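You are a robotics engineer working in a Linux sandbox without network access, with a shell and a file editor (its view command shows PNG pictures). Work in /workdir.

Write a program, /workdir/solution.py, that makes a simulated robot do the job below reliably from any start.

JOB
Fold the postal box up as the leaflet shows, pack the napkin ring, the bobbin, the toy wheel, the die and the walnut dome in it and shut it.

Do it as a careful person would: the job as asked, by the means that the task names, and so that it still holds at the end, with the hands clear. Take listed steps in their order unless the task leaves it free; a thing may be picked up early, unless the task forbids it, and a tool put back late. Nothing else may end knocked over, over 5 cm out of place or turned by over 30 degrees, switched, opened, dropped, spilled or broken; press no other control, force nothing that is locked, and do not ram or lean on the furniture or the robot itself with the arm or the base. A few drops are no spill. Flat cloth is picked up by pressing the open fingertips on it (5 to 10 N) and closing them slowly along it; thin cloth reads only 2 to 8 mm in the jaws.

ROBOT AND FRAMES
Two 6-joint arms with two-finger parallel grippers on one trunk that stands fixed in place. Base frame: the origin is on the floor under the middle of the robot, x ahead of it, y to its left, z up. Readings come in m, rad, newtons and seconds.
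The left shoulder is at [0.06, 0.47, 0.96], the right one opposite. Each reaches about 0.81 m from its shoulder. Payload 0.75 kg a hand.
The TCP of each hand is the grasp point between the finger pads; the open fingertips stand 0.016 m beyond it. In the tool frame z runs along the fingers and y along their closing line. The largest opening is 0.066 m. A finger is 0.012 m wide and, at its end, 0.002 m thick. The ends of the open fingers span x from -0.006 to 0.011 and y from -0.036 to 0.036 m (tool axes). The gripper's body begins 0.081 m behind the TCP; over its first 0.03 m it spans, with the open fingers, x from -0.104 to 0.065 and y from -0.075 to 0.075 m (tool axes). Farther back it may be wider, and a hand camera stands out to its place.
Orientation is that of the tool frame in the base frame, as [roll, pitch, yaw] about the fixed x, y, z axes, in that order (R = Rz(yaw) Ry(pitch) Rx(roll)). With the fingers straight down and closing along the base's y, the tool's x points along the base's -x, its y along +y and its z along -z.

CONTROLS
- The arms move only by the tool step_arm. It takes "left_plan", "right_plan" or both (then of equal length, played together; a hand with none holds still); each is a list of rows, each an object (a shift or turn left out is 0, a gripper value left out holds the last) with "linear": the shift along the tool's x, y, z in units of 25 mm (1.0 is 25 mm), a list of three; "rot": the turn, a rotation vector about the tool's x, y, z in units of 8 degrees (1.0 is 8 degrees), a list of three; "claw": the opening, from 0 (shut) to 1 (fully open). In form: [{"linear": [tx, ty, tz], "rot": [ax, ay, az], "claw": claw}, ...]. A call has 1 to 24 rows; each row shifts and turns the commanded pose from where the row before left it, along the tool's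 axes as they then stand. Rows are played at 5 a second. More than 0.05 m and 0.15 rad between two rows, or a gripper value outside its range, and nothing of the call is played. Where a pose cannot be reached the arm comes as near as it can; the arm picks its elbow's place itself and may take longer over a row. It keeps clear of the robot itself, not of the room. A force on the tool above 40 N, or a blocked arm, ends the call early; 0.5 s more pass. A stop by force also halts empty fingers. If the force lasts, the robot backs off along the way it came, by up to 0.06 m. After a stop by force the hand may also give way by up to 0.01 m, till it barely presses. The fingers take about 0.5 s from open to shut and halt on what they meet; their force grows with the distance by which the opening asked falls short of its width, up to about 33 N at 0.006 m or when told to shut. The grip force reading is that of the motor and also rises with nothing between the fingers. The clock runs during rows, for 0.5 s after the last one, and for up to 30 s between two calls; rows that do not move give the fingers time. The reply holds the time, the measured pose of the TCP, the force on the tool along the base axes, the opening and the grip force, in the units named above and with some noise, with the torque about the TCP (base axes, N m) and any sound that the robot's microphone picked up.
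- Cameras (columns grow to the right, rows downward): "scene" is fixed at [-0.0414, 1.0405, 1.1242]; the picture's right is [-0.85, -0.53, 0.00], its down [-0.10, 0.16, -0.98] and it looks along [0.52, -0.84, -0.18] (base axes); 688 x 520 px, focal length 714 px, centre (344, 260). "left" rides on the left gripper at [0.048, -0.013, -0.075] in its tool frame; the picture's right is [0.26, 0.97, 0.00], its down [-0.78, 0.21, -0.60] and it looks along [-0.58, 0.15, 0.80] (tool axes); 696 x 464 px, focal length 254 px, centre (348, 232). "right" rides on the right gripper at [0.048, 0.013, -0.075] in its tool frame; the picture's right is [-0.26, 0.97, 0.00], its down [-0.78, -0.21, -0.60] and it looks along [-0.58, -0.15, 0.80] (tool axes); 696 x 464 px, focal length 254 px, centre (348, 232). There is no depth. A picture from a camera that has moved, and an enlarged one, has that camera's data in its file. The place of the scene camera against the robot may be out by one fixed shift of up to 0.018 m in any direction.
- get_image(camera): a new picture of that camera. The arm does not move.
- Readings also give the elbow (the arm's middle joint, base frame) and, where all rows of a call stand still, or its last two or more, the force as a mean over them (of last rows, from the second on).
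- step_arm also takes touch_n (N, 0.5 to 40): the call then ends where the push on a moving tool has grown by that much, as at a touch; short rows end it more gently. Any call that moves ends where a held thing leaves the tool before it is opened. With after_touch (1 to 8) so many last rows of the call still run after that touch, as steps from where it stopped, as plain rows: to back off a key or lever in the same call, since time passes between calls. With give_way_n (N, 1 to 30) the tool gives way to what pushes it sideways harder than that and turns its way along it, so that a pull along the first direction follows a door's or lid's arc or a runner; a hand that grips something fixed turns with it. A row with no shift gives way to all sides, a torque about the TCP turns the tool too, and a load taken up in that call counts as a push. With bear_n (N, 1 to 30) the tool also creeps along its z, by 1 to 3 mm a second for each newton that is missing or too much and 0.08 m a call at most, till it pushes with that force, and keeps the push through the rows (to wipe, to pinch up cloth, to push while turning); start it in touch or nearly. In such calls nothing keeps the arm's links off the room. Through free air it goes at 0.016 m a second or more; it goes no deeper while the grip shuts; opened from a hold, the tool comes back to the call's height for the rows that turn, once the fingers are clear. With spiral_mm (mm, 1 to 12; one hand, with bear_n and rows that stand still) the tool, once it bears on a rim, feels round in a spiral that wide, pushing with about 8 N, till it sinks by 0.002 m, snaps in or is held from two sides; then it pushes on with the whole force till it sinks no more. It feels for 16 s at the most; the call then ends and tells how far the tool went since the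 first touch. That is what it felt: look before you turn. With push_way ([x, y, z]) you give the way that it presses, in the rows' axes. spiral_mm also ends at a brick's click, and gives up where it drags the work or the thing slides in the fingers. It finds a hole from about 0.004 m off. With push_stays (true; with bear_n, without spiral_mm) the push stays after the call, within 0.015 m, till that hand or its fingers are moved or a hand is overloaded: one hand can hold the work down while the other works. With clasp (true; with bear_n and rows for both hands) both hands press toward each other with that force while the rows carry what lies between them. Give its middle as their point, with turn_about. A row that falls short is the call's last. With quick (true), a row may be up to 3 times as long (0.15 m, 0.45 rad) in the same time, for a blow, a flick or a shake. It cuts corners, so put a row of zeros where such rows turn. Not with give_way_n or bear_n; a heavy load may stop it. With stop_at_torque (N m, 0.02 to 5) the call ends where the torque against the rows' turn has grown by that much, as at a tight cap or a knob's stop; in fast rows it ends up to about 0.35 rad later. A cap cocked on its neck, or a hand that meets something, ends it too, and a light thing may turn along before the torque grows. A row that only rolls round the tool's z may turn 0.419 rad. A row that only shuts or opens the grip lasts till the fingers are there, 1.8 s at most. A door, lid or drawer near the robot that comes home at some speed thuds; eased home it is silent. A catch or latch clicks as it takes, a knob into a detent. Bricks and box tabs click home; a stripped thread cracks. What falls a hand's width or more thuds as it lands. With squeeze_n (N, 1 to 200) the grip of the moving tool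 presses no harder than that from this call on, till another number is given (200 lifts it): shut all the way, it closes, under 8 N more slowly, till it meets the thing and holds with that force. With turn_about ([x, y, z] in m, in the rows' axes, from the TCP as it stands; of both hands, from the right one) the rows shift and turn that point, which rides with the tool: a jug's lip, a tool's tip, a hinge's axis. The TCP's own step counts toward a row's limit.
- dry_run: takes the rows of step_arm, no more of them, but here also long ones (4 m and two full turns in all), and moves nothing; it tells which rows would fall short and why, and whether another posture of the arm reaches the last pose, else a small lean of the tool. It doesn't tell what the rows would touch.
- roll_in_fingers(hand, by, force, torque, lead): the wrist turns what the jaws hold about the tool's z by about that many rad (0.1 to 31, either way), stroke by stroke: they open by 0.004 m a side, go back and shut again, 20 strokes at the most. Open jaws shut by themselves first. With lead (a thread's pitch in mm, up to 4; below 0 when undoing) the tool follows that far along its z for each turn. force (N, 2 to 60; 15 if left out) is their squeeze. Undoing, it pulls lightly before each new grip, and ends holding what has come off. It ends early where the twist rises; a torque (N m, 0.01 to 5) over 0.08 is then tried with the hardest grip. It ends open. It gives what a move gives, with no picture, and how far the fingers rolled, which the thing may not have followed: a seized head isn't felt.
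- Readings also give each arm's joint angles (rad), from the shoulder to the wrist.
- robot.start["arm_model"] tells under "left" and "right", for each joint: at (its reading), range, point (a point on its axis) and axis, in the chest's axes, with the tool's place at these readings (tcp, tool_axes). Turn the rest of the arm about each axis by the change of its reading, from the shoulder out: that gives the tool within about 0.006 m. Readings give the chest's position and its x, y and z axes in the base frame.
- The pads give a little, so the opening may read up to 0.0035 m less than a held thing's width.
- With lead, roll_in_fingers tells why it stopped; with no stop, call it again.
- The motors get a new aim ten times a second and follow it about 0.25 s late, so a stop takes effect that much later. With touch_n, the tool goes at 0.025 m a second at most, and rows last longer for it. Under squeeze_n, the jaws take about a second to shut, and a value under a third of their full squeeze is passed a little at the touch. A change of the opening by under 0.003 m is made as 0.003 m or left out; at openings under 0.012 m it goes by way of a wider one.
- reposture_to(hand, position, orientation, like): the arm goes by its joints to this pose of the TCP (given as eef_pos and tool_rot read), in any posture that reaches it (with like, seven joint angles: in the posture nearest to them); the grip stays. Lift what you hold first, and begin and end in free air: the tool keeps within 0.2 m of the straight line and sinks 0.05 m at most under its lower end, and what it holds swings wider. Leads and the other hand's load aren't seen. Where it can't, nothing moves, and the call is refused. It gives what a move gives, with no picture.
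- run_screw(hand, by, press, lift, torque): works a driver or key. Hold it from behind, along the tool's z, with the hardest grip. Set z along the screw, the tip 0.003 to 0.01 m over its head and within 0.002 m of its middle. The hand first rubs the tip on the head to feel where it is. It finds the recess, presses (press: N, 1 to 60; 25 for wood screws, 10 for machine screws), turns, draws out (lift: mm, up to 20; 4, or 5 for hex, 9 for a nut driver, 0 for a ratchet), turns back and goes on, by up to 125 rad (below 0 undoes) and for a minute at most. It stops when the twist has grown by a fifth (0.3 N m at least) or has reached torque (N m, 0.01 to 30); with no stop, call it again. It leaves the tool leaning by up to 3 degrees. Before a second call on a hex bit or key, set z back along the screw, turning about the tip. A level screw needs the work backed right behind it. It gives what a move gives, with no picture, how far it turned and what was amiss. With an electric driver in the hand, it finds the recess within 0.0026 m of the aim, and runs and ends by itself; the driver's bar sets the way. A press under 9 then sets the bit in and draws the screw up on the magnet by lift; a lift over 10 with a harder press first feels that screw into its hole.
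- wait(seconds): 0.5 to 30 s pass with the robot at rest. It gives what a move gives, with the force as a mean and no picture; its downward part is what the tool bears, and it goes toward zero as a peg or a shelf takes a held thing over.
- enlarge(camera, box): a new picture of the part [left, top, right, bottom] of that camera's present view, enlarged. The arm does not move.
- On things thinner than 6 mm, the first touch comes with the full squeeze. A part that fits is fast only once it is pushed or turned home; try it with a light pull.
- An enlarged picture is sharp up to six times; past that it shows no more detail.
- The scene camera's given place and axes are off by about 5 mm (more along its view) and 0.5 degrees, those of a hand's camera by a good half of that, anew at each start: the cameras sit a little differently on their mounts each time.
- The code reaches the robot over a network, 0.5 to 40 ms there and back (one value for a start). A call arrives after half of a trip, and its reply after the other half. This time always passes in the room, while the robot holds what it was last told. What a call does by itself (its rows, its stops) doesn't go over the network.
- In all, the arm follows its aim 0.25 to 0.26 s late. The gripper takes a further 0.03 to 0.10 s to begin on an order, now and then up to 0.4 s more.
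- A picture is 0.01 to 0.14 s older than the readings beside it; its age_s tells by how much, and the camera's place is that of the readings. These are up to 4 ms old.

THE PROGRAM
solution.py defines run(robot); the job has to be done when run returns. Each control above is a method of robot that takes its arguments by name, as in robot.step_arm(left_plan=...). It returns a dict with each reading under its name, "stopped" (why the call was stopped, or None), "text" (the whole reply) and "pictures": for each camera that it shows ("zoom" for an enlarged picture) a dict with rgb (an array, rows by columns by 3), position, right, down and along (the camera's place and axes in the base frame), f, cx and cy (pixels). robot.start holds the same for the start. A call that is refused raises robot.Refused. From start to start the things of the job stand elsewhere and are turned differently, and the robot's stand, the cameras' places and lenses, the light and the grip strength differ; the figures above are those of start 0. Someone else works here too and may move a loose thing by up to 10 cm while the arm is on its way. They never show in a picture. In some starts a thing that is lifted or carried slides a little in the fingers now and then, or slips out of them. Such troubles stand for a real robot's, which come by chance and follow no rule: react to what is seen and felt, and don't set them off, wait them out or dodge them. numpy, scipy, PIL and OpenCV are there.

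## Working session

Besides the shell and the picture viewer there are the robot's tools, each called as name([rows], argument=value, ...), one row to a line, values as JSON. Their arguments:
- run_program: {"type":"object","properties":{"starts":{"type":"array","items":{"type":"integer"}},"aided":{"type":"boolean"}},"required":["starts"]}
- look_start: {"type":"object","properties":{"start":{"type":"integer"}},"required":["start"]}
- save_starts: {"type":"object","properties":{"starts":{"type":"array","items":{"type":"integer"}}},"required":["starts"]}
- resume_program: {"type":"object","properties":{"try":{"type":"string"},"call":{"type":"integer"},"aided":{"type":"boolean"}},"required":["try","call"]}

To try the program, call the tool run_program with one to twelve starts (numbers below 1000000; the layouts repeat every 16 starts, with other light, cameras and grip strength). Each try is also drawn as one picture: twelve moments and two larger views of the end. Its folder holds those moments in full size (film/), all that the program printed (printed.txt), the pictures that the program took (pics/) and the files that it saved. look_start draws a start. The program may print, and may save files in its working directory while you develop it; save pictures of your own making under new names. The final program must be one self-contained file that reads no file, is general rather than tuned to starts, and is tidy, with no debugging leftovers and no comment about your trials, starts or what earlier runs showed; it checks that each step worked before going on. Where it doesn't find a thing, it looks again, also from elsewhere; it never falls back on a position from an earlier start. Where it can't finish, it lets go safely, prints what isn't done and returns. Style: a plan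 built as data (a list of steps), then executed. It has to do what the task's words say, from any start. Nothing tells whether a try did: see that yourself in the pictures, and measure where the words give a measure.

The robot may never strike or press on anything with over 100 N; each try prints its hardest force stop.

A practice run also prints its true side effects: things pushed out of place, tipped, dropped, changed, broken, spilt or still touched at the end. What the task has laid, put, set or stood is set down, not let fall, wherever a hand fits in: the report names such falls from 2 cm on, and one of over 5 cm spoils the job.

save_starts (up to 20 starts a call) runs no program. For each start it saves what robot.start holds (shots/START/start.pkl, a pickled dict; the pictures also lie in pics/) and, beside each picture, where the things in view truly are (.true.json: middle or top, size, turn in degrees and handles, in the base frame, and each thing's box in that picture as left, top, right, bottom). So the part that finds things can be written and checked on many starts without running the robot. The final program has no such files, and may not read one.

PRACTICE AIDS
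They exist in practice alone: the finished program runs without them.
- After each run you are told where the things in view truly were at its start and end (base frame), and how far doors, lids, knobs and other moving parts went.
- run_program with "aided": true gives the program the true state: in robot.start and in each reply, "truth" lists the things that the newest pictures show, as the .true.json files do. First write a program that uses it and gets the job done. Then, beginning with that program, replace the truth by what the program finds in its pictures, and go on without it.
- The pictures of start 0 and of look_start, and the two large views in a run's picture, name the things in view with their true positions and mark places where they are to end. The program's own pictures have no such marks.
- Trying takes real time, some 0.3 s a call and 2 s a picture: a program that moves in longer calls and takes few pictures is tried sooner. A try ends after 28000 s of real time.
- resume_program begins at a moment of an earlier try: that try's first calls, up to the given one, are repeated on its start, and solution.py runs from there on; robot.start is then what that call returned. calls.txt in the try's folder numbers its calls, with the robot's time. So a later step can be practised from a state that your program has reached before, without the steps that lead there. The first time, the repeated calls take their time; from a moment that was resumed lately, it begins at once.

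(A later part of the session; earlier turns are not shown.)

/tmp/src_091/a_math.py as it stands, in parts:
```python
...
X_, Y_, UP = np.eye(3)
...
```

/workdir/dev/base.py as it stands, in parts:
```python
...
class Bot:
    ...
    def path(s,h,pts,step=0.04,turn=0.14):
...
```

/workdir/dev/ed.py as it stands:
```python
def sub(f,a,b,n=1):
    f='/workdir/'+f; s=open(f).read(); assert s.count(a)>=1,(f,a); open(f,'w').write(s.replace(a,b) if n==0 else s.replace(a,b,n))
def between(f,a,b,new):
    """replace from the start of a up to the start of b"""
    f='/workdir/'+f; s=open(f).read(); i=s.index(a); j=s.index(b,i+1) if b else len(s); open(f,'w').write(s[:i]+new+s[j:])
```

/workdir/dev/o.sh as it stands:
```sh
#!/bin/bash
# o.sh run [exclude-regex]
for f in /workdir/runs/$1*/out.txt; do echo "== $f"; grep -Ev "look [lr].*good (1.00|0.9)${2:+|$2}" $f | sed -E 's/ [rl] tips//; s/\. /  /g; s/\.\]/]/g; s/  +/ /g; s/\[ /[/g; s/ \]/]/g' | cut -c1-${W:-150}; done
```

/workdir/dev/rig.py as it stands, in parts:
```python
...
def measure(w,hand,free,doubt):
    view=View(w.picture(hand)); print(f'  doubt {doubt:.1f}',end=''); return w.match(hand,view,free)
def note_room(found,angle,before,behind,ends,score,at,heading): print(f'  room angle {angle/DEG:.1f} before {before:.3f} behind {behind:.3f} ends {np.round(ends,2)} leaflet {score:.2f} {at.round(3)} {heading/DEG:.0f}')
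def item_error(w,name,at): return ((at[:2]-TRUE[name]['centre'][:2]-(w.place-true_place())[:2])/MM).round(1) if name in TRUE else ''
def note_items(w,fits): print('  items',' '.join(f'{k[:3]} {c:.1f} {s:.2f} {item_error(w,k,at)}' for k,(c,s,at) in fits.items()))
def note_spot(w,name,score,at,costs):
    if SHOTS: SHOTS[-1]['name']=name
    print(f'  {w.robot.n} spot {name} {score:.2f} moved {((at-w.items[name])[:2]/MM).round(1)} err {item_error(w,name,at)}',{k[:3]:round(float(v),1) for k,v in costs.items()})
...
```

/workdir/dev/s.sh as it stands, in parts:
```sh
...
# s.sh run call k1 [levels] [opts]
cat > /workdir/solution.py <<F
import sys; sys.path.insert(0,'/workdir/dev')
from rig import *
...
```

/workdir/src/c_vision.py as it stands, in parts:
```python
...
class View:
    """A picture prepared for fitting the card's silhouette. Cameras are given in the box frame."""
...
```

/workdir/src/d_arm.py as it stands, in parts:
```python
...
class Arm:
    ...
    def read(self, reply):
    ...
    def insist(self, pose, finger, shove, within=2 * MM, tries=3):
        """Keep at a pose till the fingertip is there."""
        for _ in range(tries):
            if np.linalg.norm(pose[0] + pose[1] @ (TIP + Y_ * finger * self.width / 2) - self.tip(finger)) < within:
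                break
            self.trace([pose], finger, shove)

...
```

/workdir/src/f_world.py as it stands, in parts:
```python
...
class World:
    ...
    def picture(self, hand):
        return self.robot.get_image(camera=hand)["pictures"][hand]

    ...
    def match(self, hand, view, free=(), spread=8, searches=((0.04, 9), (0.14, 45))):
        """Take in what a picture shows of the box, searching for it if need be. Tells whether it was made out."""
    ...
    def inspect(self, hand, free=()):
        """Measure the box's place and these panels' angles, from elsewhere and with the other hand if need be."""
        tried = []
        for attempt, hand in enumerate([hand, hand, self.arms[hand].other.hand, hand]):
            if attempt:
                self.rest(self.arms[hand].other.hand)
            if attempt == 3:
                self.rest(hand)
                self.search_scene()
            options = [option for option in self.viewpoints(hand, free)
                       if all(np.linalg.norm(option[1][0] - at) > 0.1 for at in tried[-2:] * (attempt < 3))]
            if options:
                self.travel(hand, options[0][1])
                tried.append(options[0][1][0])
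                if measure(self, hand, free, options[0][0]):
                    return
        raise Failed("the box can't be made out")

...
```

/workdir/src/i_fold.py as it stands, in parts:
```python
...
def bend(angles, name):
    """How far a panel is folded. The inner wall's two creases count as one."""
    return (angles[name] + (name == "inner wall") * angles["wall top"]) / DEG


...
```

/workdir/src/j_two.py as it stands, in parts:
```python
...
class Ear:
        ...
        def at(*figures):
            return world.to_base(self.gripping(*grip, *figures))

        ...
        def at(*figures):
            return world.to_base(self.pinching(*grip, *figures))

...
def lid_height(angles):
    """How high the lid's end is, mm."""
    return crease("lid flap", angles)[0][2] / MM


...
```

```bash
cd /workdir; grep -n "^class\|^def" src/j_two.py; sed -n '/^class Lift/,$p' src/j_two.py
```

```text
6:def pins(spots, solids, for_fingers, sides=range(0, 360, 30)):
19:def take_places(world, way, pose, force):
31:def pin(world, way, force):
46:def unpin(world, way):
59:class Ear:
157:def front_profile(front, top, inner):
163:def wedging(jaws, tilt, opening, edge):
170:def wedge(world, arm, poses):
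179:class Bend:
249:class Lock:
356:def lid_height(angles):
361:class Lift:
420:class Raise:
493:class Shut(Raise):
608:class Home:
class Lift:
    """Take the lid by its flap and lift it, pulled taut, till its end stays off the table."""

    tries = 3
    what = "lift the lid"
    panels = ["back wall", "lid", "lid flap"]

    def done(self, world):
        return lid_height(world.angles) > 32

    def result(self, angles):
        return {**angles, "back wall": 18 * DEG}

    @staticmethod
    def pose(angles, back, along, flip, lean, out=15.0, opening=0.0):
        """The hold on the flap: as the lid lies, or with the lid straight and the back wall at an angle."""
        E, t = panel_frames(angles if back is None else {**angles, "back wall": back * DEG, "lid": 0.0})["lid flap"]
        R = axes(E[:, 0], flip * E[:, 2]) @ turn(Y_ * lean * DEG)
        return E @ (-292.4 - out, along, 0) * MM + t - R @ TIP, R, opening * MM

    def ways(self, angles):
        solids = panel_solids(angles, 8 * MM)
        holders, ways = pins([(-25, 0, 1.5), (0, 0, 1.5)], solids, panel_solids(angles, 4 * MM)), []
        for top, along, flip, lean in product((60, 50), (0, 25, -25), (1, -1), (0, 12, -12, 24, -24)):
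            grip = along, flip, lean
            way = Way([self.pose(angles, None, *grip, 65, 30), *(self.pose(angles, b, *grip) for b in (None, 25, top)),
                       self.pose(angles, top / 2 - 3, *grip, 65, 30)],
                      (lean / 45) ** 2 + abs(along) / 200 + (60 - top) / 50, [(-0.08, 0, 0)], grip=grip, top=top)
            if way.room(solids) > 0:
                ways.append(way.held_by("back", holders))
        return ways

    def do(self, world, way):
        arm = world.arms[way.hand]

        def at(back, *more):
            return world.to_base(self.pose(world.angles, back, *way.grip, *more))

        take_places(world, way, at(None, 65, 30), 25)
        world.look(arm.hand, ["lid flap"])
        arm.move([at(None, 42, 30)], free=True)
        arm.move([at(None, 15, 30)], free=True)
        arm.grip(0, squeeze_n=200)
        note(world, arm, "grip", 2)
        if not 0.8 * MM < arm.width < 4.5 * MM:
            raise Failed("the flap is not in the fingers")
        rest, B = springs_back("back wall", way.top - 12), box_frame(world.place)[1]
        up = np.linspace(np.arcsin(lid_height(world.angles) / 206) / DEG, way.top, 16)[1:]
        for part, pull in ((up[:9], 9), (up[9:], 9), (np.linspace(way.top, rest, 7)[1:], 0)):
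            arm.play([(arm.joints_for(*at(back)[:2]), 0.0, 0, 0, B @ (-cos(back), 0, sin(back)) * pull) for back in part])
            note(world, arm, f"lid {part[-1]:.0f}", 2)
        arm.grip(30 * MM)
        arm.move([at(rest, 65, 30)], step=12 * MM)
        unpin(world, way.holders[0])
        world.angles = {**world.angles, "back wall": rest * DEG}
        world.disturbed()
        world.inspect(arm.hand, self.panels)


class Raise:
    """Push the lid from behind with shut fingertips till the back wall stands."""

    tries = 3
    what = "raise the back wall"
    panels = ["back wall", "lid"]

    def done(self, world):
        return lid_height(world.angles) > 105 and bend(world.angles, "back wall") > 28

    def result(self, angles):
        return {**angles, "back wall": 44 * DEG, "lid": 0.0}

    @staticmethod
    def pose(back, lid, flip, side, lean, off=0.0):
        """The pose that holds the lid at these angles, or stays so many mm behind it."""
        E, t = panel_frames({"back wall": back * DEG, "lid": lid * DEG})["lid"]
        slope, inset = min(lean - (11.5 if flip < 0 else 20), 90 - back - lid), np.interp(back + lid, (100, 140), (28, 95))
        at = E @ (-292.4, 0, -1.5) * MM + t + (inset * np.array([sin(slope), 0, -cos(slope)]) - off * X_) * MM
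        R = turn(X_ * side * DEG) @ axes(leaning(lean * DEG, -X_), flip * Y_)
        return at - R @ (TIP - X_ * flip * 4.8 * MM), R, 6 * MM

    @staticmethod
    def course(angles):
        """The back wall's and the lid's angles along the way."""
        back, lid = bend(angles, "back wall"), bend(angles, "lid")
        return np.linspace((back, lid), (88, max(lid, 11) + 10 * (lid > 20)), int((88 - back) / 5) + 2)

    def swings(self, angles, course, leans):
        """The hand's figures, poses and cost for each way to push the lid along a course."""
        for hand in product((1, -1), (0, 15, -15, 28, -28), leans):
            first = self.pose(*course[0], *hand, 32)
            poses = [raised(first, 0.05), first, *(self.pose(*step, *hand) for step in course[::-4][::-1])]
            yield hand, poses, (hand[1] / 55) ** 2 + (hand[2] < leans[0]) * 0.15 + (hand[0] > 0) * 0.1

    @staticmethod
    def passed(angles, course):
        return [solid for back, lid in course[::-4]
                for solid in panel_solids({**angles, "back wall": back * DEG, "lid": lid * DEG}, 10 * MM)]

    def ways(self, angles):
        course, solids = self.course(angles), panel_solids(angles, 6 * MM)
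        holders = pins([(0, 0, 1.5), (25, 0, 1.5)], self.passed(angles, course), panel_solids(angles, 4 * MM))
        ways = [Way(poses, cost, [(-0.08, 0, 0), (0.08, 0, 0)], figures=hand)
                for hand, poses, cost in self.swings(angles, course, (34, 24))]
        return [way.held_by("back", holders) for way in ways if way.room(solids) > 0]

    def push(self, world, way):
        """Pin the box and push the lid along its course. Gives the hand's poses as a function, and the last angles."""
        arm = world.arms[way.hand]

        def at(step, off=0.0):
            return world.to_base(self.pose(*step, *way.figures, off))

        take_places(world, way, raised(at(self.course(world.angles)[0], 32), 0.05), 22)
        world.look(arm.hand, self.panels)
        course = self.course(world.angles)
        arm.move([at(course[0], 32)], step=10 * MM, free=True)
        for part in np.array_split(course, 2):
            arm.move([at(step) for step in part], step=16 * MM, rest=0)
            note(world, arm, f"swing {part[-1].round()}", 2)
        return at, course[-1]

    def do(self, world, way):
        arm, (at, last) = world.arms[way.hand], self.push(world, way)
        back = np.linspace(last, (42, 0), 9)[1:]
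        arm.move([at(step) for step in back] + [at(back[-1], 15), raised(at(back[-1], 15), 0.05)], step=20 * MM)
        unpin(world, way.holders[0])
        world.angles = self.result(world.angles)
        world.disturbed()
        world.inspect(arm.hand, self.panels)


class Shut(Raise):
    """Lay the lid over, brace the box from behind, and tuck the flap in. Its spring is what holds the lid."""

    what = "shut the lid"
    LEVEL = np.linspace((88, 48), (88, 70), 6)[1:]              # the lid's way on once the box is no longer pinned

    def done(self, world):
        return lid_height(world.angles) < 76

    def result(self, angles):
        return {**angles, **dict.fromkeys(["back wall", "lid", "lid flap"], 90 * DEG)}

    @staticmethod
    def course(angles):
        rising = Raise.course(angles)
        return np.vstack([rising, np.linspace(rising[-1], (88, 48), 8)[1:]]) if rising[-1, 1] < 44 else rising

    @staticmethod
    def bracing(flip, side, behind=0.0, up=0.0):
        """One fingertip on the table and the other at the back wall."""
        R = turn(X_ * side * DEG) @ axes(leaning(32 * DEG, -X_), flip * np.array([cos(32), 0, sin(32)]))
        at = np.array([-138.5 - behind, 0, up - 1.5 + 4.8 * abs(sin(side))]) * MM
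        at[1] -= 0.056 * flip * R[1, 1]
        return at - R @ (TIP - Y_ * flip * 0.028), R, 0.056

    @staticmethod
    def tucking(flip, lean, slope, beyond, off=0.0, dip=22.6, opening=52):
        """One fingertip on the lid, which has this slope, and the other before the flap, so far beyond its crease."""
        E, t = panel_frames({"back wall": 88 * DEG, "lid": (92 - slope) * DEG})["lid"]
        R = axes(E @ (sin(dip), 0, cos(dip)), flip * E @ (-cos(dip), 0, sin(dip))) @ turn(Y_ * lean * DEG)
        at = E @ (-244.4 - beyond, 0, -1.5 - off - 4.8 * abs(sin(lean))) * MM + t
        return at - R @ (TIP - Y_ * flip * opening * MM / 2), R, opening * MM

    def ways(self, angles):
        course, solids, ways = self.course(angles), panel_solids(self.result(angles), 6 * MM), []
        holders = pins([(83.2, v, 44.5) for v in (0, 35, -35)], self.passed(angles, course),
                       panel_solids(angles, 4 * MM, FRONT + NAMES[1:7]))
        tuckers = [Way([self.tucking(*hand, *at) for at in ((22, 30, 45), (17, -5), (9, -5), (0, -5, 0, -6, 66),
                                                              (17, 29))],
                       (hand[1] / 55) ** 2, [(0.08, 0, 0)], figures=hand)
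                   for hand in product((1, -1), range(-30, 31, 10))]
        for (hand, poses, cost), flip in product(self.swings(angles, course, (32,)), (1, -1)):
            n, brace = len(poses), (flip, hand[1] * 0.7)
            poses = [*poses, self.pose(*self.LEVEL[-1], *hand), self.bracing(*brace, 15, 50), self.bracing(*brace)]
            way = Way(poses, cost, [(-0.14, 0, 0), (0.08, 0, 0)], figures=hand, brace=brace)
            if way.room(solids) > 0:
                ways.append(way.held_by("back", holders, slice(n)).held_by("back", tuckers, slice(n, None)))
        return ways

    def do(self, world, way):
        arm, (holder, tucker) = world.arms[way.hand], way.holders

        def tucking(*figures):
            return world.to_base(self.tucking(*tucker.figures, *figures))

        at, last = self.push(world, way)
        unpin(world, holder)
        arm.move([at(step) for step in self.LEVEL if step[1] > last[1]], step=6 * MM)
        note(world, arm, "level", 2)
        world.angles = {**world.angles, "back wall": 88 * DEG, "lid": 70 * DEG}
        world.disturbed(3 * MM, DEG)
        world.travel(tucker.hand, tucking(22, 30, 45))
        world.look(tucker.hand, ["lid", "lid flap"])
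        arm.other.move([tucking(22, 30, 15)], step=10 * MM, free=True)
        arm.other.move([tucking(22, 30), tucking(17, 29)], step=4 * MM)
        note(world, arm.other, "on lid", 2)
        world.angles["lid"] = 75 * DEG
        self.brace(world, arm, way)
        self.tuck(world, arm.other, tucking, tucker.figures[0])
        p, R = arm.pose()
        arm.move([(p + UP * 0.006, R), (p + UP * 0.07 - level(world.place[2]) * 0.03, R)], step=12 * MM)
        p, R = arm.other.pose()
        arm.other.move([(p + UP * 0.02, R)], step=3 * MM)
        note(world, arm.other, "off", 2)
        arm.other.move([(p + UP * 0.05 + level(world.place[2]) * 0.02, R)], step=8 * MM)
        world.angles = self.result(world.angles)
        world.disturbed()
        world.inspect(tucker.hand, self.panels)

    def brace(self, world, arm, way):
        def at(*figures):
            return world.to_base(self.bracing(*way.brace, *figures))

        (p, R), forwards = arm.pose(arm.goal), level(world.place[2])
        arm.move([(p + UP * 0.015 - forwards * 0.008, R), (p + UP * 0.03 - forwards * 0.07, R)], step=12 * MM)
        arm.swing(arm.joints_for(*at(15, 50)[:2]), 0.056)
        arm.move([at(12, 7)], step=10 * MM, free=True)
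        arm.settle(*at(2, 6)[:2], tries=1)
        arm.move([at()], step=3 * MM, rest=0)
        arm.bear(at(), 24, -way.brace[0])
        note(world, arm, "braced", 2)
        world.shift(world.place + forwards * (world.point_in_box(arm.tip(way.brace[0]))[0] + 0.0895))

    @staticmethod
    def tuck(world, arm, at, finger):
        back = -level(world.place[2])
        for beyond, force in (((24, 18, 13), 1), ((9, 5), 4), ((1, -2), 6), ((-5,), 7)):
            arm.trace([at(17, b) for b in beyond], finger, back * force - UP * 1.5, most=9)
            note(world, arm, f"tuck {beyond[-1]}")
        arm.insist(at(17, -5), finger, back * 7 - UP * 1.5)
        note(world, arm, "tucked", 2)
        for slopes in ((15, 13, 11), (9,)):
            arm.trace([at(slope, -5) for slope in slopes], finger, back * 7 - UP * 1.5, most=9)
        arm.insist(at(9, -5), finger, back * 7 - UP * 1.5)
        note(world, arm, "entered", 2)
        arm.trim = np.zeros(6)
        arm.trace([at(9, -5, 0, dip, opening) for dip, opening in ((21, 56), (18, 61), (14, 66), (9, 66), (4, 66))],
                  -finger, -UP * 2, most=4)
        note(world, arm, "clear", 2)
        for slopes in ((7, 5, 3), (1, -1)):
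            arm.trace([at(slope, -5, 0, slope - 6, 66) for slope in slopes], -finger, -UP * 5, most=6)
        arm.insist(at(-1, -5, 0, -7, 66), -finger, -UP * 5)
        note(world, arm, "home", 2)


class Home:
    """Press the lid down till it is flush with the walls."""

    tries = 3
    what = "press the lid home"
    panels = ["back wall", "lid"]

    def done(self, world):
        return lid_height(world.angles) < 49

    def result(self, angles):
        return {**angles, "back wall": 90 * DEG, "lid": 90 * DEG}

    def ways(self, angles):
        return pins([(40, v, 42.5) for v in (0, 25, -25)], panel_solids(angles, 8 * MM), ())

    def do(self, world, way):
        arm = world.arms[way.hand]
        world.travel(arm.hand, world.to_base(way.pose(0)))
        pose = world.to_base(way.pose(1))
        arm.settle(*raised(pose, 38 * MM)[:2], tries=1)
        for heights in (range(32, 7, -4), (6, 3, 0)):
            arm.trace([raised(pose, up * MM) for up in heights], 0, -UP * 4, most=6)
        arm.insist(pose, 0, -UP * 4)
        note(world, arm, "home", 2)
        arm.move([raised(pose, 0.02), raised(pose, 0.06)])
        world.angles = self.result(world.angles)
        world.disturbed(2 * MM, DEG)
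        world.inspect(arm.hand, self.panels)
```

```bash
cd /workdir; python - <<'E'
import sys; sys.path.insert(0,'/workdir/dev')
from ed import *
f='/workdir/src/j_two.py'
sub(f,'lid_height(world.angles) > 105 and bend(world.angles, "back wall") > 28','lid_height(world.angles) > 75 and bend(world.angles, "back wall") > 22')
sub(f,'{**angles, "back wall": 44 * DEG, "lid": 0.0}','{**angles, "back wall": 34 * DEG, "lid": 0.0}')
E
dev/s.sh 097_start2 839 30 '28:2,29:2' 'maxfails=3,scene=True'; cat src/d_arm.py
```

```text
# ---------------------------------------------------------------- the arms

JOINTS = [0, 1, 3, 4, 5, 6]     # the six real joints among the seven readings
STIFFNESS = np.array([140, 265, 250, 55, 170, 24])              # N m / rad
DRAG = np.array([2, 20, 7, 3, 5, 3]) * 1e-3                     # lag of a joint that moves on, rad
PRESSED_DRAG = np.array([2, 10, 5, 3, 5, 3]) * 1e-3             # the same while a press takes the arm's weight
PRESSED_BIAS = np.array([0, 16, -6, 0, 0, 0]) * 1e-3
OPEN = 0.066                    # largest opening
TIP = np.array([2.75, 0, 16]) * MM                              # between the fingertips, tool frame


def shoulder(hand):
    return np.array([0.06, 0.47 if hand == "left" else -0.47, 0.96])


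def forward(hand, q):
    """TCP, tool axes and Jacobian at these joint angles."""
    s = -1 if hand == "left" else 1
    p, R, points, spin = shoulder(hand), np.eye(3), [], []
    links = ((0, 0, 0), (0.06, 0, 0.3), (0, 0, 0.3), (0, 0, 0), (0, 0, 0), (0, 0, 0.2))
    for angle, axis, link in zip(q, (s * UP, Y_, Y_, s * UP, Y_, s * UP), links):
        points.append(p)
        spin.append(R @ axis)
        R = R @ turn(axis * angle)
        p = p + R @ link
    return p, R, np.vstack([np.cross(spin, p - np.array(points)).T, np.array(spin).T])


def inverse(hand, p, R):
    """Joint angles (elbow up, wrist bent down) for tool poses; NaN where they are out of reach."""
    s = -1 if hand == "left" else 1
    w = p - 0.2 * R[..., 2] - shoulder(hand)
    r = np.hypot(w[..., 0], w[..., 1])
    far, upper, bend = np.hypot(r, w[..., 2]), np.hypot(0.06, 0.3), np.arctan2(0.06, 0.3)
    with np.errstate(invalid="ignore"):
        lift = np.arctan2(r, w[..., 2]) - np.arccos((upper ** 2 + far ** 2 - 0.09) / (2 * upper * far)) - bend
        elbow = np.pi - np.arccos((upper ** 2 + 0.09 - far ** 2) / (0.6 * upper)) + bend
    waist = np.arctan2(w[..., 1], w[..., 0])
    cw, sw, ce, se = np.cos(waist), np.sin(waist), np.cos(lift + elbow), np.sin(lift + elbow)
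    forearm = np.stack([np.stack(row, -1) for row in (
        (cw * ce, sw * ce, -se), (-sw, cw, 0 * cw), (cw * se, sw * se, ce))], -2)
    M = forearm @ R
    return np.stack([s * waist, lift, elbow, s * np.arctan2(M[..., 1, 2], M[..., 0, 2]),
                     np.arccos(np.clip(M[..., 2, 2], -1, 1)), s * np.arctan2(M[..., 2, 1], -M[..., 2, 0])], -1)


def force_of(J, lag):
    """The force that a lag of the three big joints stands for."""
    return np.linalg.solve(J[:3, :3].T, (STIFFNESS * lag)[:3])


class Arm:
    """One arm: its readings, its calibration, and moves that allow for its joints' friction."""

    def __init__(self, robot, hand, errors):
        self.robot, self.hand = robot, hand
        self.errors = errors    # joint offsets, tool shift, base shift, and what is left over near here
        self.clicked = False
        self.read(robot.start)
        sag = self.q[[1, 2, 4]].sum() - np.pi                   # the hand starts out told to point straight down
        self.command = forward(hand, (self.q - sag * np.array([0, 0.65, 0.3, 0, 0.05, 0])) * [1, 1, 1, 0, 1, 1])[:2]
        self.goal = self.q.copy()
        self.opening = OPEN
        self.sense = np.zeros(6)                                # the way that each joint last moved
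        self.bias = np.array([0, -18, 0, 0, 0, 0]) * 1e-3       # lag that is left in free air
        self.trim = np.zeros(6)                                 # lag that is left under a press
        self.boost = 0.0                                        # force that a press has fallen short by
        self.lead = np.zeros(6)                                 # how far the last aim lay beyond the goal
        self.travel = 0.0
        self.eased = 0                                          # how often a pinning press was too hard and was eased
        self.mount = nominal_mount(hand)
        self.load = None                                        # the name and the width of what it carries
        self.other = None                                       # the other arm
        self.view = None                                        # a view with the open fingers in it

    def read(self, reply):
        h = self.hand
        R = Rotation.from_euler("xyz", reply[h + "_tool_rot"]).as_matrix()
        self.q = inverse(h, np.array(reply[h + "_eef_pos"]), R)
        joints = np.array(reply[h + "_joint angles"])[JOINTS]
        if not np.abs(self.q - joints).max() < 0.02:
            self.q = joints
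        self.force = np.array(reply.get(h + "_mean force", reply[h + "_force"]))
        self.torque = np.array(reply[h + "_wrist_torque"])
        self.width = reply[h + "_grip_width"]
        self.squeeze = reply[h + "_finger_force"]
        self.clicked |= bool(re.search("heard:.*click", reply["text"]))

    def pose(self, q=None):
        """Best estimate of the true TCP and tool axes."""
        e = self.errors
        p, R, _ = forward(self.hand, (self.q if q is None else q) + e[:6])
        return p + R @ e[6:9] + e[9:12] + e[12:15], turn(e[15:18]) @ R

    def tip(self, finger=0):
        """Where a fingertip (1 or -1 along the tool's y), or the point between them, is."""
        p, R = self.pose()
        return p + R @ (TIP + Y_ * finger * self.width / 2)

    def joints_for(self, p, R):
        e = self.errors
        R = turn(-e[15:18]) @ R
        return inverse(self.hand, p - R @ e[6:9] - e[9:12] - e[12:15], R) - e[:6]

    def rows(self, q, opening, force=0.0, finger=0, shove=np.zeros(3)):
        """Rows that lead on to these joint angles, with what friction and a press on a fingertip ask for."""
        change = q - self.goal
        self.sense = np.clip(self.sense + change / 0.002, -1, 1)
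        self.travel += np.abs(change).max()
        self.goal = q
        _, R, J = forward(self.hand, q)
        lever = R @ (TIP + Y_ * finger * self.width / 2)
        aim = q + self.bias + self.trim + DRAG * self.sense
        if force:
            load = -J.T @ np.r_[UP, cross(lever, UP)] / STIFFNESS
            aim = q + self.bias + min(force / 14, 1) * PRESSED_BIAS + PRESSED_DRAG * self.sense + self.trim
            aim += load * force + load * (self.boost + force_of(J, self.trim)[2]) * [1, 1, 1, 0, 0, 0]
        aim += J.T @ np.r_[shove, cross(lever, shove)] / STIFFNESS
        self.lead = aim - q
        return self.rows_to(*forward(self.hand, aim)[:2], opening)

    def rows_to(self, p, R, opening):
        (p0, R0), rows = self.command, []
        shift, spin = p - p0, turn_of(R0.T @ R)
        n = int(max(np.linalg.norm(shift) / 0.049, np.linalg.norm(spin) / 0.145)) + 1
        for k in range(n):
            rows.append({"linear": (R0.T @ shift / n / 0.025).tolist(), "rot": (spin / n / (8 * DEG)).tolist()})
            if opening != self.opening:
                rows[-1]["claw"] = float(np.clip((self.opening + (opening - self.opening) * (k + 1) / n) / OPEN, 0, 1))
            R0 = R0 @ turn(spin / n)
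        self.command, self.opening = (p, R), opening
        return rows

    def send(self, rows, **options):
        """Play rows and give the row that they were stopped in, if any. A stop leaves both arms without their aims."""
        reply, other = self.robot.step_arm(**{self.hand + "_plan": rows}, **options), self.other
        self.read(reply)
        other.read(reply)
        stopped, aim = reply["stopped"], other.command
        if stopped:
            self.goal, self.opening = self.q.copy(), self.width
            for arm in (self, other):
                arm.command = forward(arm.hand, arm.q)[:2]
        elif any("out of reach" in key for key in reply):       # the aim has been cut short too
            short = np.linalg.norm(self.pose(self.goal)[0] - self.pose()[0])
            self.goal, self.command = self.q.copy(), forward(self.hand, self.q + self.lead)[:2]
            if short > 0.03:
                raise Stopped(f"the {self.hand} arm could not go on")
        if self.load and (self.width < self.load[1] - 5 * MM or "left the tool" in (stopped or "")):
            name, self.load = self.load[0], None
            raise Failed(f"the {name} slipped out")
        if not stopped:
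            return None
        if "left the tool" not in stopped:
            if f"({other.hand} hand)" not in stopped or other.eased > 2:
                other.goal = other.q.copy()
                raise Stopped(f"a move of the {self.hand} arm was {stopped}")
            other.eased, aim = other.eased + 1, raised(aim, 3 * MM)
        other.send(other.rows_to(*aim, other.opening))
        row = re.search(r"row (\d+)", stopped)
        return int(row[1]) if row else len(rows)

    def play(self, path, **options):
        """Go through a list of aims. Card that leaves the fingers is no reason to stay stopped."""
        path = list(path)
        while path:
            rows, ends = [], []
            while len(ends) < len(path) and len(rows) < 19:
                rows += self.rows(*path[len(ends)])
                ends.append(len(rows))
            row = self.send(rows, **options)
            del path[:len(ends) if row is None else np.searchsorted(ends, row)]

    def line(self, poses, opening, step, spin):
        """Joint angles and openings along straight lines through poses, each (p, R) or (p, R, opening)."""
        (p0, R0), o0, path = self.pose(self.goal), self.opening, []
        for p, R, *given in poses:
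            o = given[0] if given else o0 if opening is None else opening
            w = turn_of(R0.T @ R)
            n = int(max(np.linalg.norm(p - p0) / step, np.linalg.norm(w) / spin)) + 1
            for t in np.arange(1, n + 1) / n:
                q = self.joints_for(p0 + (p - p0) * t, R0 @ turn(w * t))
                if np.isnan(q).any():
                    raise Failed(f"out of the {self.hand} arm's reach")
                path.append((q, o if t == 1 else o0 + (o - o0) * t))
            p0, R0, o0 = p, R, o
        return path

    def learn(self, start):
        """After a move in free air, take the lag that is left into the joints' bias."""
        if np.linalg.norm(self.pose(self.goal)[0] - self.pose()[0]) > 0.028:
            self.command, self.goal = forward(self.hand, self.q)[:2], self.q.copy()
            raise Failed(f"the {self.hand} arm fell short")
        (p, R, J), miss = forward(self.hand, self.q), self.goal - self.q
        slip = cross(J[3:, 0], p - 0.2 * R[:, 2] - shoulder(self.hand)) * miss[0] * 0.8
        self.command = self.command[0] - slip, self.command[1]  # the waist hardly lags: the robot's aim is not the one on record
        miss -= np.linalg.lstsq(J, np.r_[slip, 0, 0, 0], rcond=0.01)[0]
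        moved = (np.abs(self.q - start) > 0.004) & (np.abs(self.sense) == 1)
        self.bias += np.where(moved, 0.8, 0.5) * np.clip(miss, -0.03, 0.03) * [0, 1, 1, 1, 1, 1]
        self.bias = np.clip(self.bias, -0.045, 0.045)

    def move(self, poses, opening=None, step=6 * MM, spin=3 * DEG, rest=1, free=False, **options):
        """Go along straight lines through true tool poses."""
        start, path = self.q, self.line(poses, opening, step, spin)
        self.trim, self.boost = np.zeros(6), 0.0
        self.play(path + path[-1:] * rest, **options)
        if free:
            self.learn(start)

    def press(self, poses, force, finger=0, opening=None, step=6 * MM, spin=3 * DEG, shove=np.zeros(3), **options):
        """Go through poses while a fingertip bears down; what is amiss is made up for in the next call."""
        if not self.trim.any():
            self.sense[1:3] = 0
        qs, openings = zip(*self.line(poses, opening, step, spin))
        if openings[-1] != self.opening:                        # the fingers answer a row sooner than the arm
            qs, openings = qs + qs[-1:], (self.opening,) + openings
        self.play([(q, o, force, finger, shove) for q, o in zip(qs, openings)], **options)
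        self.adapt(force)

    def trace(self, poses, finger, shove, most=14.0, **options):
        """Go through poses against a load on a fingertip; what the arm is off by is made up for in the next call."""
        path = [(self.joints_for(p, R), opening, 0, finger, shove) for p, R, opening in poses]
        if np.isnan([step[0] for step in path]).any():
            raise Failed(f"out of the {self.hand} arm's reach")
        self.play(path + path[-1:], **options)
        self.trim = self.trim + 0.5 * (self.goal - self.q)
        self.trim *= min(1, most / np.linalg.norm(force_of(forward(self.hand, self.q)[2], self.trim)))

    def insist(self, pose, finger, shove, within=2 * MM, tries=3):
        """Keep at a pose till the fingertip is there."""
        for _ in range(tries):
            if np.linalg.norm(pose[0] + pose[1] @ (TIP + Y_ * finger * self.width / 2) - self.tip(finger)) < within:
                break
            self.trace([pose], finger, shove)

    def bear(self, pose, force, finger=0, shares=(0.5, 0.85, 1)):
        """Build up a press at one pose. What the resting joints' friction holds back comes once they move."""
        for share in shares:
            self.press([pose], force * share, finger)
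            self.boost = min(self.boost, 3)
            if self.force[2] > force - 2:
                break

    def adapt(self, force):
        J, miss = forward(self.hand, self.q)[2], self.goal - self.q
        miss -= np.linalg.lstsq(J, np.eye(6)[2] * (J[2] @ miss), rcond=0.01)[0]
        self.trim = np.clip(self.trim + 0.6 * miss, -0.06, 0.06)
        self.boost = np.clip(self.boost + 0.6 * (force - self.force[2]), -14, 14)

    def swing(self, postures, opening=None):
        """A move by the joints, in free air."""
        corners = np.array([self.goal, *np.atleast_2d(postures)])
        if np.isnan(corners).any():
            raise Failed(f"out of the {self.hand} arm's reach")
        start, self.trim = self.q, np.zeros(6)
        way = np.r_[0, np.cumsum((np.abs(np.diff(corners, axis=0)) * [1, 1, 1, 0.6, 0.6, 0.6]).max(1) + 1e-9)]
        n = int(way[-1] / 0.07) + 2
        at = way[-1] * (1 - np.cos(np.pi * np.r_[1:n + 1, n] / n)) / 2
        opening = self.opening if opening is None else opening
        self.play([(np.array([np.interp(s, way, joint) for joint in corners.T]), opening) for s in at])
        self.learn(start)

    def settle(self, p, R, within=0.8 * MM, tries=3):
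        """Come to rest at a pose in free air."""
        for _ in range(tries):
            self.move([(p, R)], free=True)
            now, axes_now = self.pose()
            if np.linalg.norm(now - p) < within and np.linalg.norm(turn_of(axes_now @ R.T)) < 0.7 * DEG:
                break

    def grip(self, opening, **options):
        for _ in range(2):
            if self.send([{"linear": [0, 0, 0], "claw": opening / OPEN}, {"linear": [0, 0, 0]}], **options) is None:
                break
        self.opening = openingTraceback (most recent call last):
  File "<stdin>", line 4, in <module>
  File "/workdir/dev/ed.py", line 2, in sub
    f='/workdir/'+f; s=open(f).read(); assert s.count(a)>=1,(f,a); open(f,'w').write(s.replace(a,b) if n==0 else s.replace(a,b,n))
                       ~~~~^^^
FileNotFoundError: [Errno 2] No such file or directory: '/workdir//workdir/src/j_two.py'
```

resume_program(try="097_start2", call=839, aided=true)

```text
start 2: the program ran to its end; ended at 1884 s after 139 calls; force stops 0; side effects: none; picture: runs/098_start2/film.png
truly, at the start (base frame, m): postal box middle [0.293, -0.206, 0.741], turned 138.0 degrees; napkin ring middle [0.449, 0.036, 0.754], turned -128.0 degrees; postal box inside top [0.292, -0.207, 0.743], turned 138.0 degrees; bobbin middle [0.49, 0.09, 0.756], turned -117.0 degrees; toy wheel middle [0.46, -0.045, 0.75], turned -143.0 degrees; die middle [0.545, -0.037, 0.755], turned -132.0 degrees; walnut dome middle [0.59, -0.097, 0.754], turned -157.0 degrees; leaflet middle [0.411, -0.426, 0.873], turned -135.0 degrees; postal box left side middle [0.369, -0.275, 0.741], turned to 0.0 degrees (shut 90.0, open 0.0); postal box left front ear middle [0.444, -0.194, 0.741], turned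 to -0.0 degrees (shut 90.0, open 0.0); postal box right front ear middle [0.292, -0.055, 0.741], turned to -0.0 degrees (shut 90.0, open 0.0); postal box left back ear middle [0.296, -0.355, 0.741], turned to 0.0 degrees (shut 90.0, open 0.0); postal box inner wall middle [0.4, -0.089, 0.741], turned to 0.0 degrees (shut 90.0, open 0.0); postal box wall top middle [0.383, -0.107, 0.741], turned to 0.0 degrees (shut 90.0, open 0.0); postal box front wall middle [0.366, -0.126, 0.741], turned to -0.0 degrees (shut 90.0, open 0.0); postal box back wall middle [0.22, -0.286, 0.741], turned to -0.0 degrees (shut 90.0, open 0.0)
truly, at the end (base frame, m): postal box middle [0.441, -0.02, 0.741], turned 146.0 degrees; postal box inside top [0.44, -0.021, 0.743], turned 146.0 degrees; postal box back wall middle [0.393, -0.093, 0.763], turned to 87.3 degrees (shut 90.0, open 0.0); postal box lid middle [0.437, -0.026, 0.781], turned to 95.0 degrees (shut 90.0, open 0.0); postal box right lid wing middle [0.374, 0.019, 0.765], turned to 87.5 degrees (shut 90.0, open 0.0); postal box left lid wing middle [0.501, -0.066, 0.765], turned to 95.9 degrees (shut 90.0, open 0.0); postal box right side middle [0.373, 0.025, 0.763], turned to 89.6 degrees (shut 90.0, open 0.0); postal box left side middle [0.509, -0.065, 0.763], turned to 89.6 degrees (shut 90.0, open 0.0); postal box wall top middle [0.488, 0.05, 0.785], turned to 80.2 degrees (shut 90.0, open 0.0); postal box inner wall middle [0.485, 0.047, 0.764], turned to 98.7 degrees (shut 90.0, open 0.0); postal box front wall middle [0.489, 0.052, 0.763], turned to 89.4 degrees (shut 90.0, open 0.0); leaflet middle [0.411, -0.426, 0.873], turned -135.0 degrees
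truly, parts that move: postal box left side turns from 90 (shut) to 0 (open) degrees: 0 at the start, 0 to 89.6 on the way, 89.6 at the end; postal box left front ear turns from 90 (shut) to 0 (open) degrees: -0 at the start, -0 to 89.5 on the way, 89.5 at the end; postal box right front ear turns from 90 (shut) to 0 (open) degrees: -0 at the start, -0 to 90.6 on the way, 90.5 at the end; postal box left back ear turns from 90 (shut) to 0 (open) degrees: 0 at the start, 0 to 90.6 on the way, 89.7 at the end; postal box inner wall turns from 90 (shut) to 0 (open) degrees: 0 at the start, 0 to 98.7 on the way, 98.7 at the end; postal box wall top turns from 90 (shut) to 0 (open) degrees: 0 at the start, 0 to 80.9 on the way, 80.2 at the end; postal box front wall turns from 90 (shut) to 0 (open) degrees: -0 at the start, -0 to 90.2 on the way, 89.4 at the end; postal box back wall turns from 90 (shut) to 0 (open) degrees: -0 at the start, -1.1 to 90.6 on the way, 87.3 at the end
```

```bash
cd /workdir; python - <<'E'
import sys; sys.path.insert(0,'/workdir/dev')
from ed import *
f='src/j_two.py'
sub(f,'lid_height(world.angles) > 105 and bend(world.angles, "back wall") > 28','lid_height(world.angles) > 75 and bend(world.angles, "back wall") > 22')
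sub(f,'{**angles, "back wall": 44 * DEG, "lid": 0.0}','{**angles, "back wall": 34 * DEG, "lid": 0.0}')
E
W=190 dev/o.sh 098 'look . n .* good 0.[89]. dx[^{]*$|drag|pry|roll|touch|down:'
```

```text
== /workdir/runs/098_start2/out.txt
MARK 839 0s 0s [25] pack the toy wheel
 route from [0.249 0.344] 54 -> here left cost 0.00 score 0.53 {} 
 T 845 {bobbin: (0.409, -0.074, 0.759, 0)}
 845 spot toy wheel 0.91 moved [-0.8 0.8] err [-1.3 -1.7] {'wal': 7.4, 'toy': 2.4, 'die': 10.3}
 848 took toy wheel: [25.3 -239.5 6] [62.2 -225.8 6.1] lag [-0.9 1.9 -0.1] F [-3 1 2] w 39.4/0.0 sq 16
 T 852 {toy wheel: (0.364, -0.083, 0.813, 1)}
 856 left toy wheel: [-21 53.5 72] [-41.2 9.6 72.3] lag [0.5 -0.9 -0.3] F [-8 1 1] w 48.4/48.4 sq 0
MARK 856 1679s 24s [26] pack the die
 route from [0.249 0.344] 55 -> here left cost 0.00 score 0.23 {} 
 T 861 {toy wheel: (0.362, -0.08, 0.753, 0)}
 861 spot die 0.93 moved [0 1.5] err [0.8 -0.8] {'wal': 7.1, 'die': 2.5}
 864 took die: [146.3 -107.2 14.9] [145.7 -136.4 15] lag [-4.8 -0.8 -4.5] F [-3 1 3] w 29.2/0.0 sq 18
 T 867 {inner wall: 99, box: (0.408, -0.072, 54.0, 0), napkin ring: (0.415, -0.121, 0.757, 0), die: (0.447, -0.069, 0.812, 2)}
 871 left die: [35 -12.5 77.6] [10.5 -41.8 77.5] lag [-0 0.8 -1.1] F [5 -1 -2] w 38.2/38.2 sq 0
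MARK 871 1710s 42s [27] pack the walnut dome
 route from [0.249 0.344] 55 -> here left cost 0.00 score 0.96 {} 
 T 876 {die: (0.45, -0.063, 0.758, 0)}
 876 spot walnut dome 0.88 moved [0.7 2.2] err [-0.4 -2.8] {'wal': 3.3}
 879 took walnut dome: [88.8 -144.1 5.2] [82.5 -182.3 5.2] lag [-1.7 -1 0.5] F [-6 2 1] w 38.7/0.0 sq 19
 T 882 {walnut dome: (0.403, -0.031, 0.817, 0)}
 886 left walnut dome: [6.6 42.9 69.3] [43.4 12.6 69.1] lag [1.2 -0.6 1.9] F [4 -1 -2] w 47.7/47.7 sq 0
MARK 886 1742s 59s [28] shut the lid
 route from [0.248 0.344] 55 -> here right cost 0.17 score 0.52 {'figures': (1, 15, 32)} 
 T 891 {walnut dome: (0.401, -0.028, 0.757, 0)}
 896 pin: [81.4 2.5 47.2] [84.1 -2.3 47.2] lag [0.5 -0.1 -0.1] F [0 -0 22] w 5.6/4.0 sq 2
 897 look: no fit
Trying to shut the lid: the box is not where it was.
 doubt 3.9 905 look l n 240 good 0.88 dx [0.2 0.4 -0.1] err [10.3 -6] -1.0 {'back wall': (25, 26), 'lid': (0, -2)}
 route from [0.247 0.346] 54 -> [0.31 0.329] 54 right cost 0.36 score 0.96 {'figures': (1, 28, 32)} 
 T 919 {box: (0.437, -0.024, 56.0, 0), napkin ring: (0.449, -0.07, 0.757, 0), bobbin: (0.436, -0.027, 0.759, 0), toy wheel: (0.392, -0.035, 0.753, 0), die: (0.483, -0.011, 0.758, 0), walnut 
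 route from [0.301 0.331] 55 -> here right cost 0.36 score 0.96 {'figures': (1, 28, 32)} 
 931 pin: [84.6 1.2 45.6] [82.2 -0.2 47.2] lag [-0.1 -0.5 0.6] F [1 6 20] w 3.2/4.0 sq 0
 T 932 {front wall: 90}
 932 look r n 68 good 0.87 UNSOUND dx [-0.5 2.8 0.1] err [8.4 -3.8] -1.1 {'back wall': (25, None), 'lid': (1, -2)}
 935 swing [73 8]: [-126.6 1.3 172.2] [-126.7 -3.2 169.9] lag [3 2 1] F [-4 1 -0] w 5.0/6.0 sq 0
 T 936 {right front ear: 91, lid: 6}
 937 swing [88 48]: [-38.5 -0.8 98.5] [-38.5 -5.3 96.2] lag [-1.2 4 -3.9] F [1 -1 4] w 5.0/6.0 sq 0
 T 938 {lid: 44, right front ear: 90, back wall: 91}
 940 level: [-28.5 -0 72.1] [-28.6 -4.4 69.8] lag [-1.4 3.3 -3.5] F [-4 1 3] w 5.0/6.0 sq 0
 T 941 {lid: 67, left back ear: 90, right lid wing: 86, right back ear: 90}
 T 943 {napkin ring: (0.452, -0.069, 0.757, 0)}
 945 on lid: [98.8 0.8 84.6] [46.7 0.5 89.8] lag [1.5 -0.7 -1.7] F [-0 -0 3] w 52.4/52.0 sq 0
 T 946 {lid: 72, front wall: 89, right lid wing: 87}
 954 braced: [-92.4 0.8 28.2] [-138.3 9.9 1.3] lag [0.6 -0.4 -0.7] F [-1 2 20] w 54.0/56.0 sq 0
 T 955 {lid: 73}
 956 tuck 13: [86.4 0.7 76.6] [34.1 0.5 81.9] lag [-1.3 -0.6 1.6] F [3 7 1] w 52.6/52.0 sq 0
 957 tuck 5: [74.4 1.2 75.9] [22 1 81.4] lag [3.1 -1.2 -0.1] F [4 7 2] w 52.7/52.0 sq 1
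 958 tuck -2: [67.1 0.5 73.7] [14.3 0.6 79.3] lag [3.8 -0.5 0] F [7 6 3] w 53.1/52.0 sq 2
 959 tuck -5: [66.8 0.5 73.8] [13.8 0.5 79.4] lag [1.3 -0.5 -1] F [9 6 3] w 53.3/52.0 sq 3
 959 tucked: [66.8 0.5 73.8] [13.8 0.5 79.4] lag [1.3 -0.5 -1] F [9 6 3] w 53.3/52.0 sq 3
 T 960 {lid flap: 113, back wall: 85, lid: 78, left back ear: 89, right back ear: 89, box: (0.44, -0.024, 56.0, 0), bobbin: (0.439, -0.027, 0.759, 0), walnut dome: (0.435, 0.02, 0.757, 0)}
 963 entered: [69.5 0.9 50.2] [17.4 1.1 62.7] lag [1.6 -1 0.8] F [6 -0 2] w 53.5/52.0 sq 3
 T 964 {lid flap: 114, back wall: 86, lid: 85}
 965 clear: [84.5 2.7 67.4] [18.6 2.2 61.9] lag [1 -2.3 1.5] F [1 7 2] w 66.1/66.0 sq 0
 T 966 {lid flap: 90, box: (0.441, -0.02, 56.0, 0), napkin ring: (0.454, -0.066, 0.757, 0), bobbin: (0.44, -0.024, 0.759, 0), toy wheel: (0.396, -0.033, 0.753, 0), die: (0.487, -0.007, 0.758
 971 home: [87.3 2.1 48.7] [21.8 2.3 41.9] lag [-0.1 -2.1 2.4] F [1 7 7] w 65.9/66.0 sq 0
 T 972 {back wall: 88, lid flap: 85, lid: 95, right back ear: 90, left back ear: 90, right lid wing: 88}
 974 off: [87.4 5.2 62.2] [21.6 4.9 55.4] lag [-0.4 -2.8 6.7] F [1 1 -2] w 66.1/66.0 sq 0
 T 975 {right side: 90, back wall: 87, left lid wing: 96}
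 T 978 {left side: 90}
MARK 978 1884s 164s [29] press the lid home
MARK 978 1884s 164s [30] end
```

View /workdir/runs/098_start2/film.png

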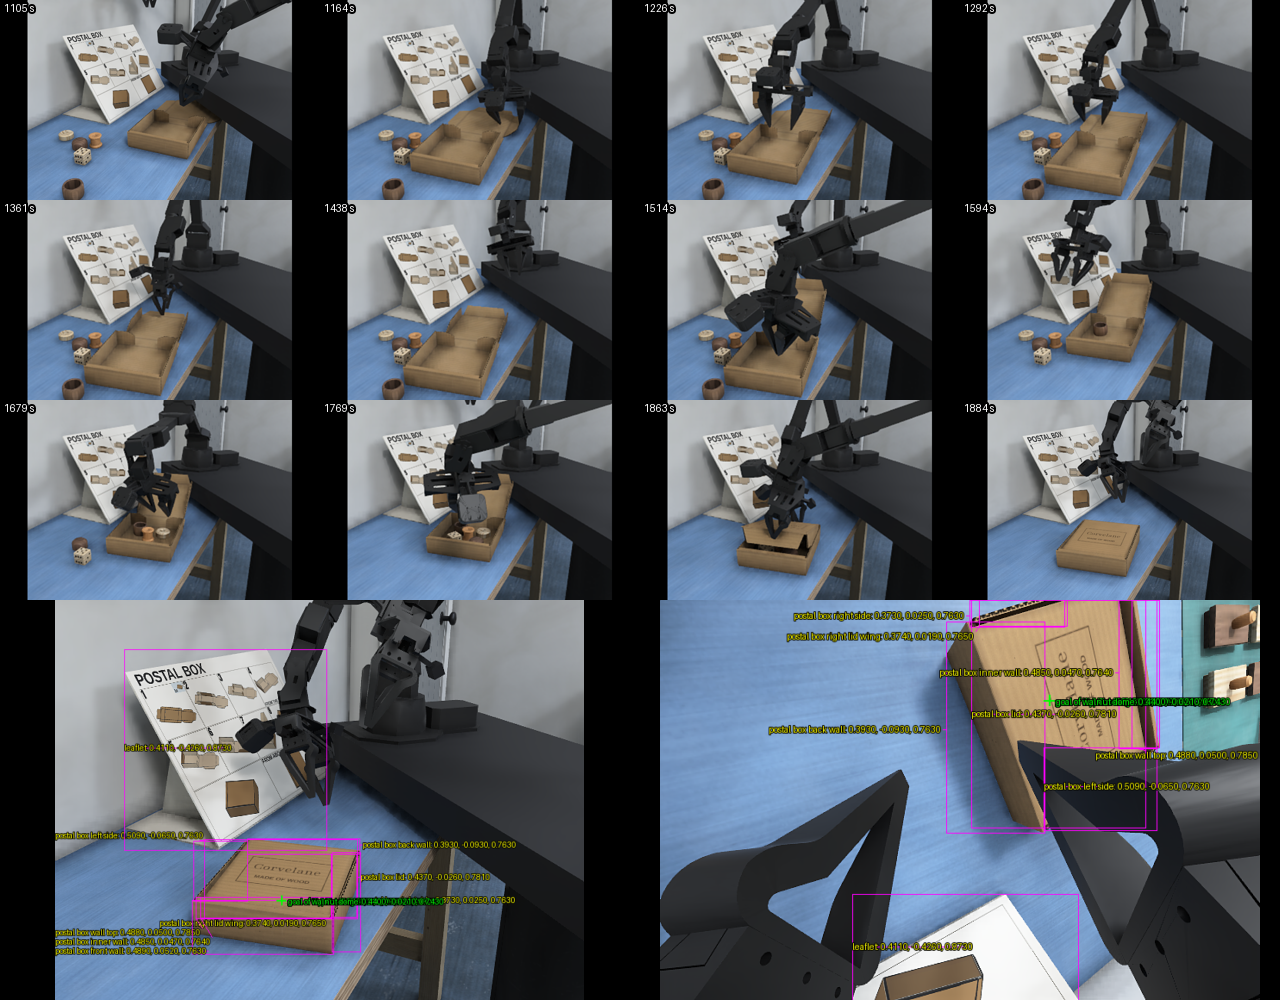

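```bash
cd /workdir; python - <<'E'
import sys; sys.path.insert(0,'/workdir/dev')
from ed import *
f='src/j_two.py'
sub(f,'for slopes in ((7, 5, 3), (1, -1)):','for slopes in ((7, 5, 3), (2, 1)):')
sub(f,'arm.insist(at(-1, -5, 0, -7, 66), -finger, -UP * 5)','arm.insist(at(1, -5, 0, -5, 66), -finger, -UP * 5)')
E
cat > dev/build.py <<'E'
"""concatenate src into one file without the logging calls"""
import glob,re,ast,sys
text=''.join(open(f).read() for f in sorted(glob.glob('/workdir/src/*.py')))
text=text.replace('measure(self, hand, free, options[0][0])','self.match(hand, View(self.picture(hand)), free)')
lines=text.split('\n'); drop=set()
for node in ast.walk(ast.parse(text)):
    if isinstance(node,ast.Expr) and isinstance(node.value,ast.Call) and isinstance(node.value.func,ast.Name) and node.value.func.id in('note','report','seen','note_room','note_items','note_spot'):
        drop|=set(range(node.lineno-1,node.end_lineno))
text='\n'.join(l for i,l in enumerate(lines) if i not in drop)
tree=ast.parse(text)
assert not re.search(r'\b(note\w*|report|seen|measure)\(',text)
open(sys.argv[1] if len(sys.argv)>1 else '/workdir/solution.py','w').write(text)
print(len(text.split('\n')),'lines; longest',max(map(len,text.split('\n'))))
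E
python dev/build.py /tmp/built.py; python -m pyflakes /tmp/built.py 2>&1 | head; cp /tmp/sol_whole.py dev/sol_whole.py; cp dev/sol_whole.py solution.py; cat solution.py; head -30 src/a_math.py
```

```text
2940 lines; longest 136
python3.13: No module named pyflakes
import sys; sys.path.insert(0,'/workdir/dev')
from rig import *
def run(robot): whole(robot,maxfails=6)
import re
from contextlib import suppress
from copy import copy
from itertools import product

import cv2
import numpy as np
from scipy.linalg import block_diag
from scipy.optimize import least_squares, linear_sum_assignment
from scipy.spatial import cKDTree
from scipy.spatial.transform import Rotation

MM = 1e-3
DEG = np.pi / 180
X_, Y_, UP = np.eye(3)
TABLE = 0.74                    # height of the table top
HALF = 1.5 * MM                 # half the thickness of the card


class Failed(Exception):
    """A step could not be carried out."""

    weight = 1.0                # how much of a try it uses up


class Stopped(Failed):
    """A move was stopped by a force on the tool."""

    weight = 0.5
```

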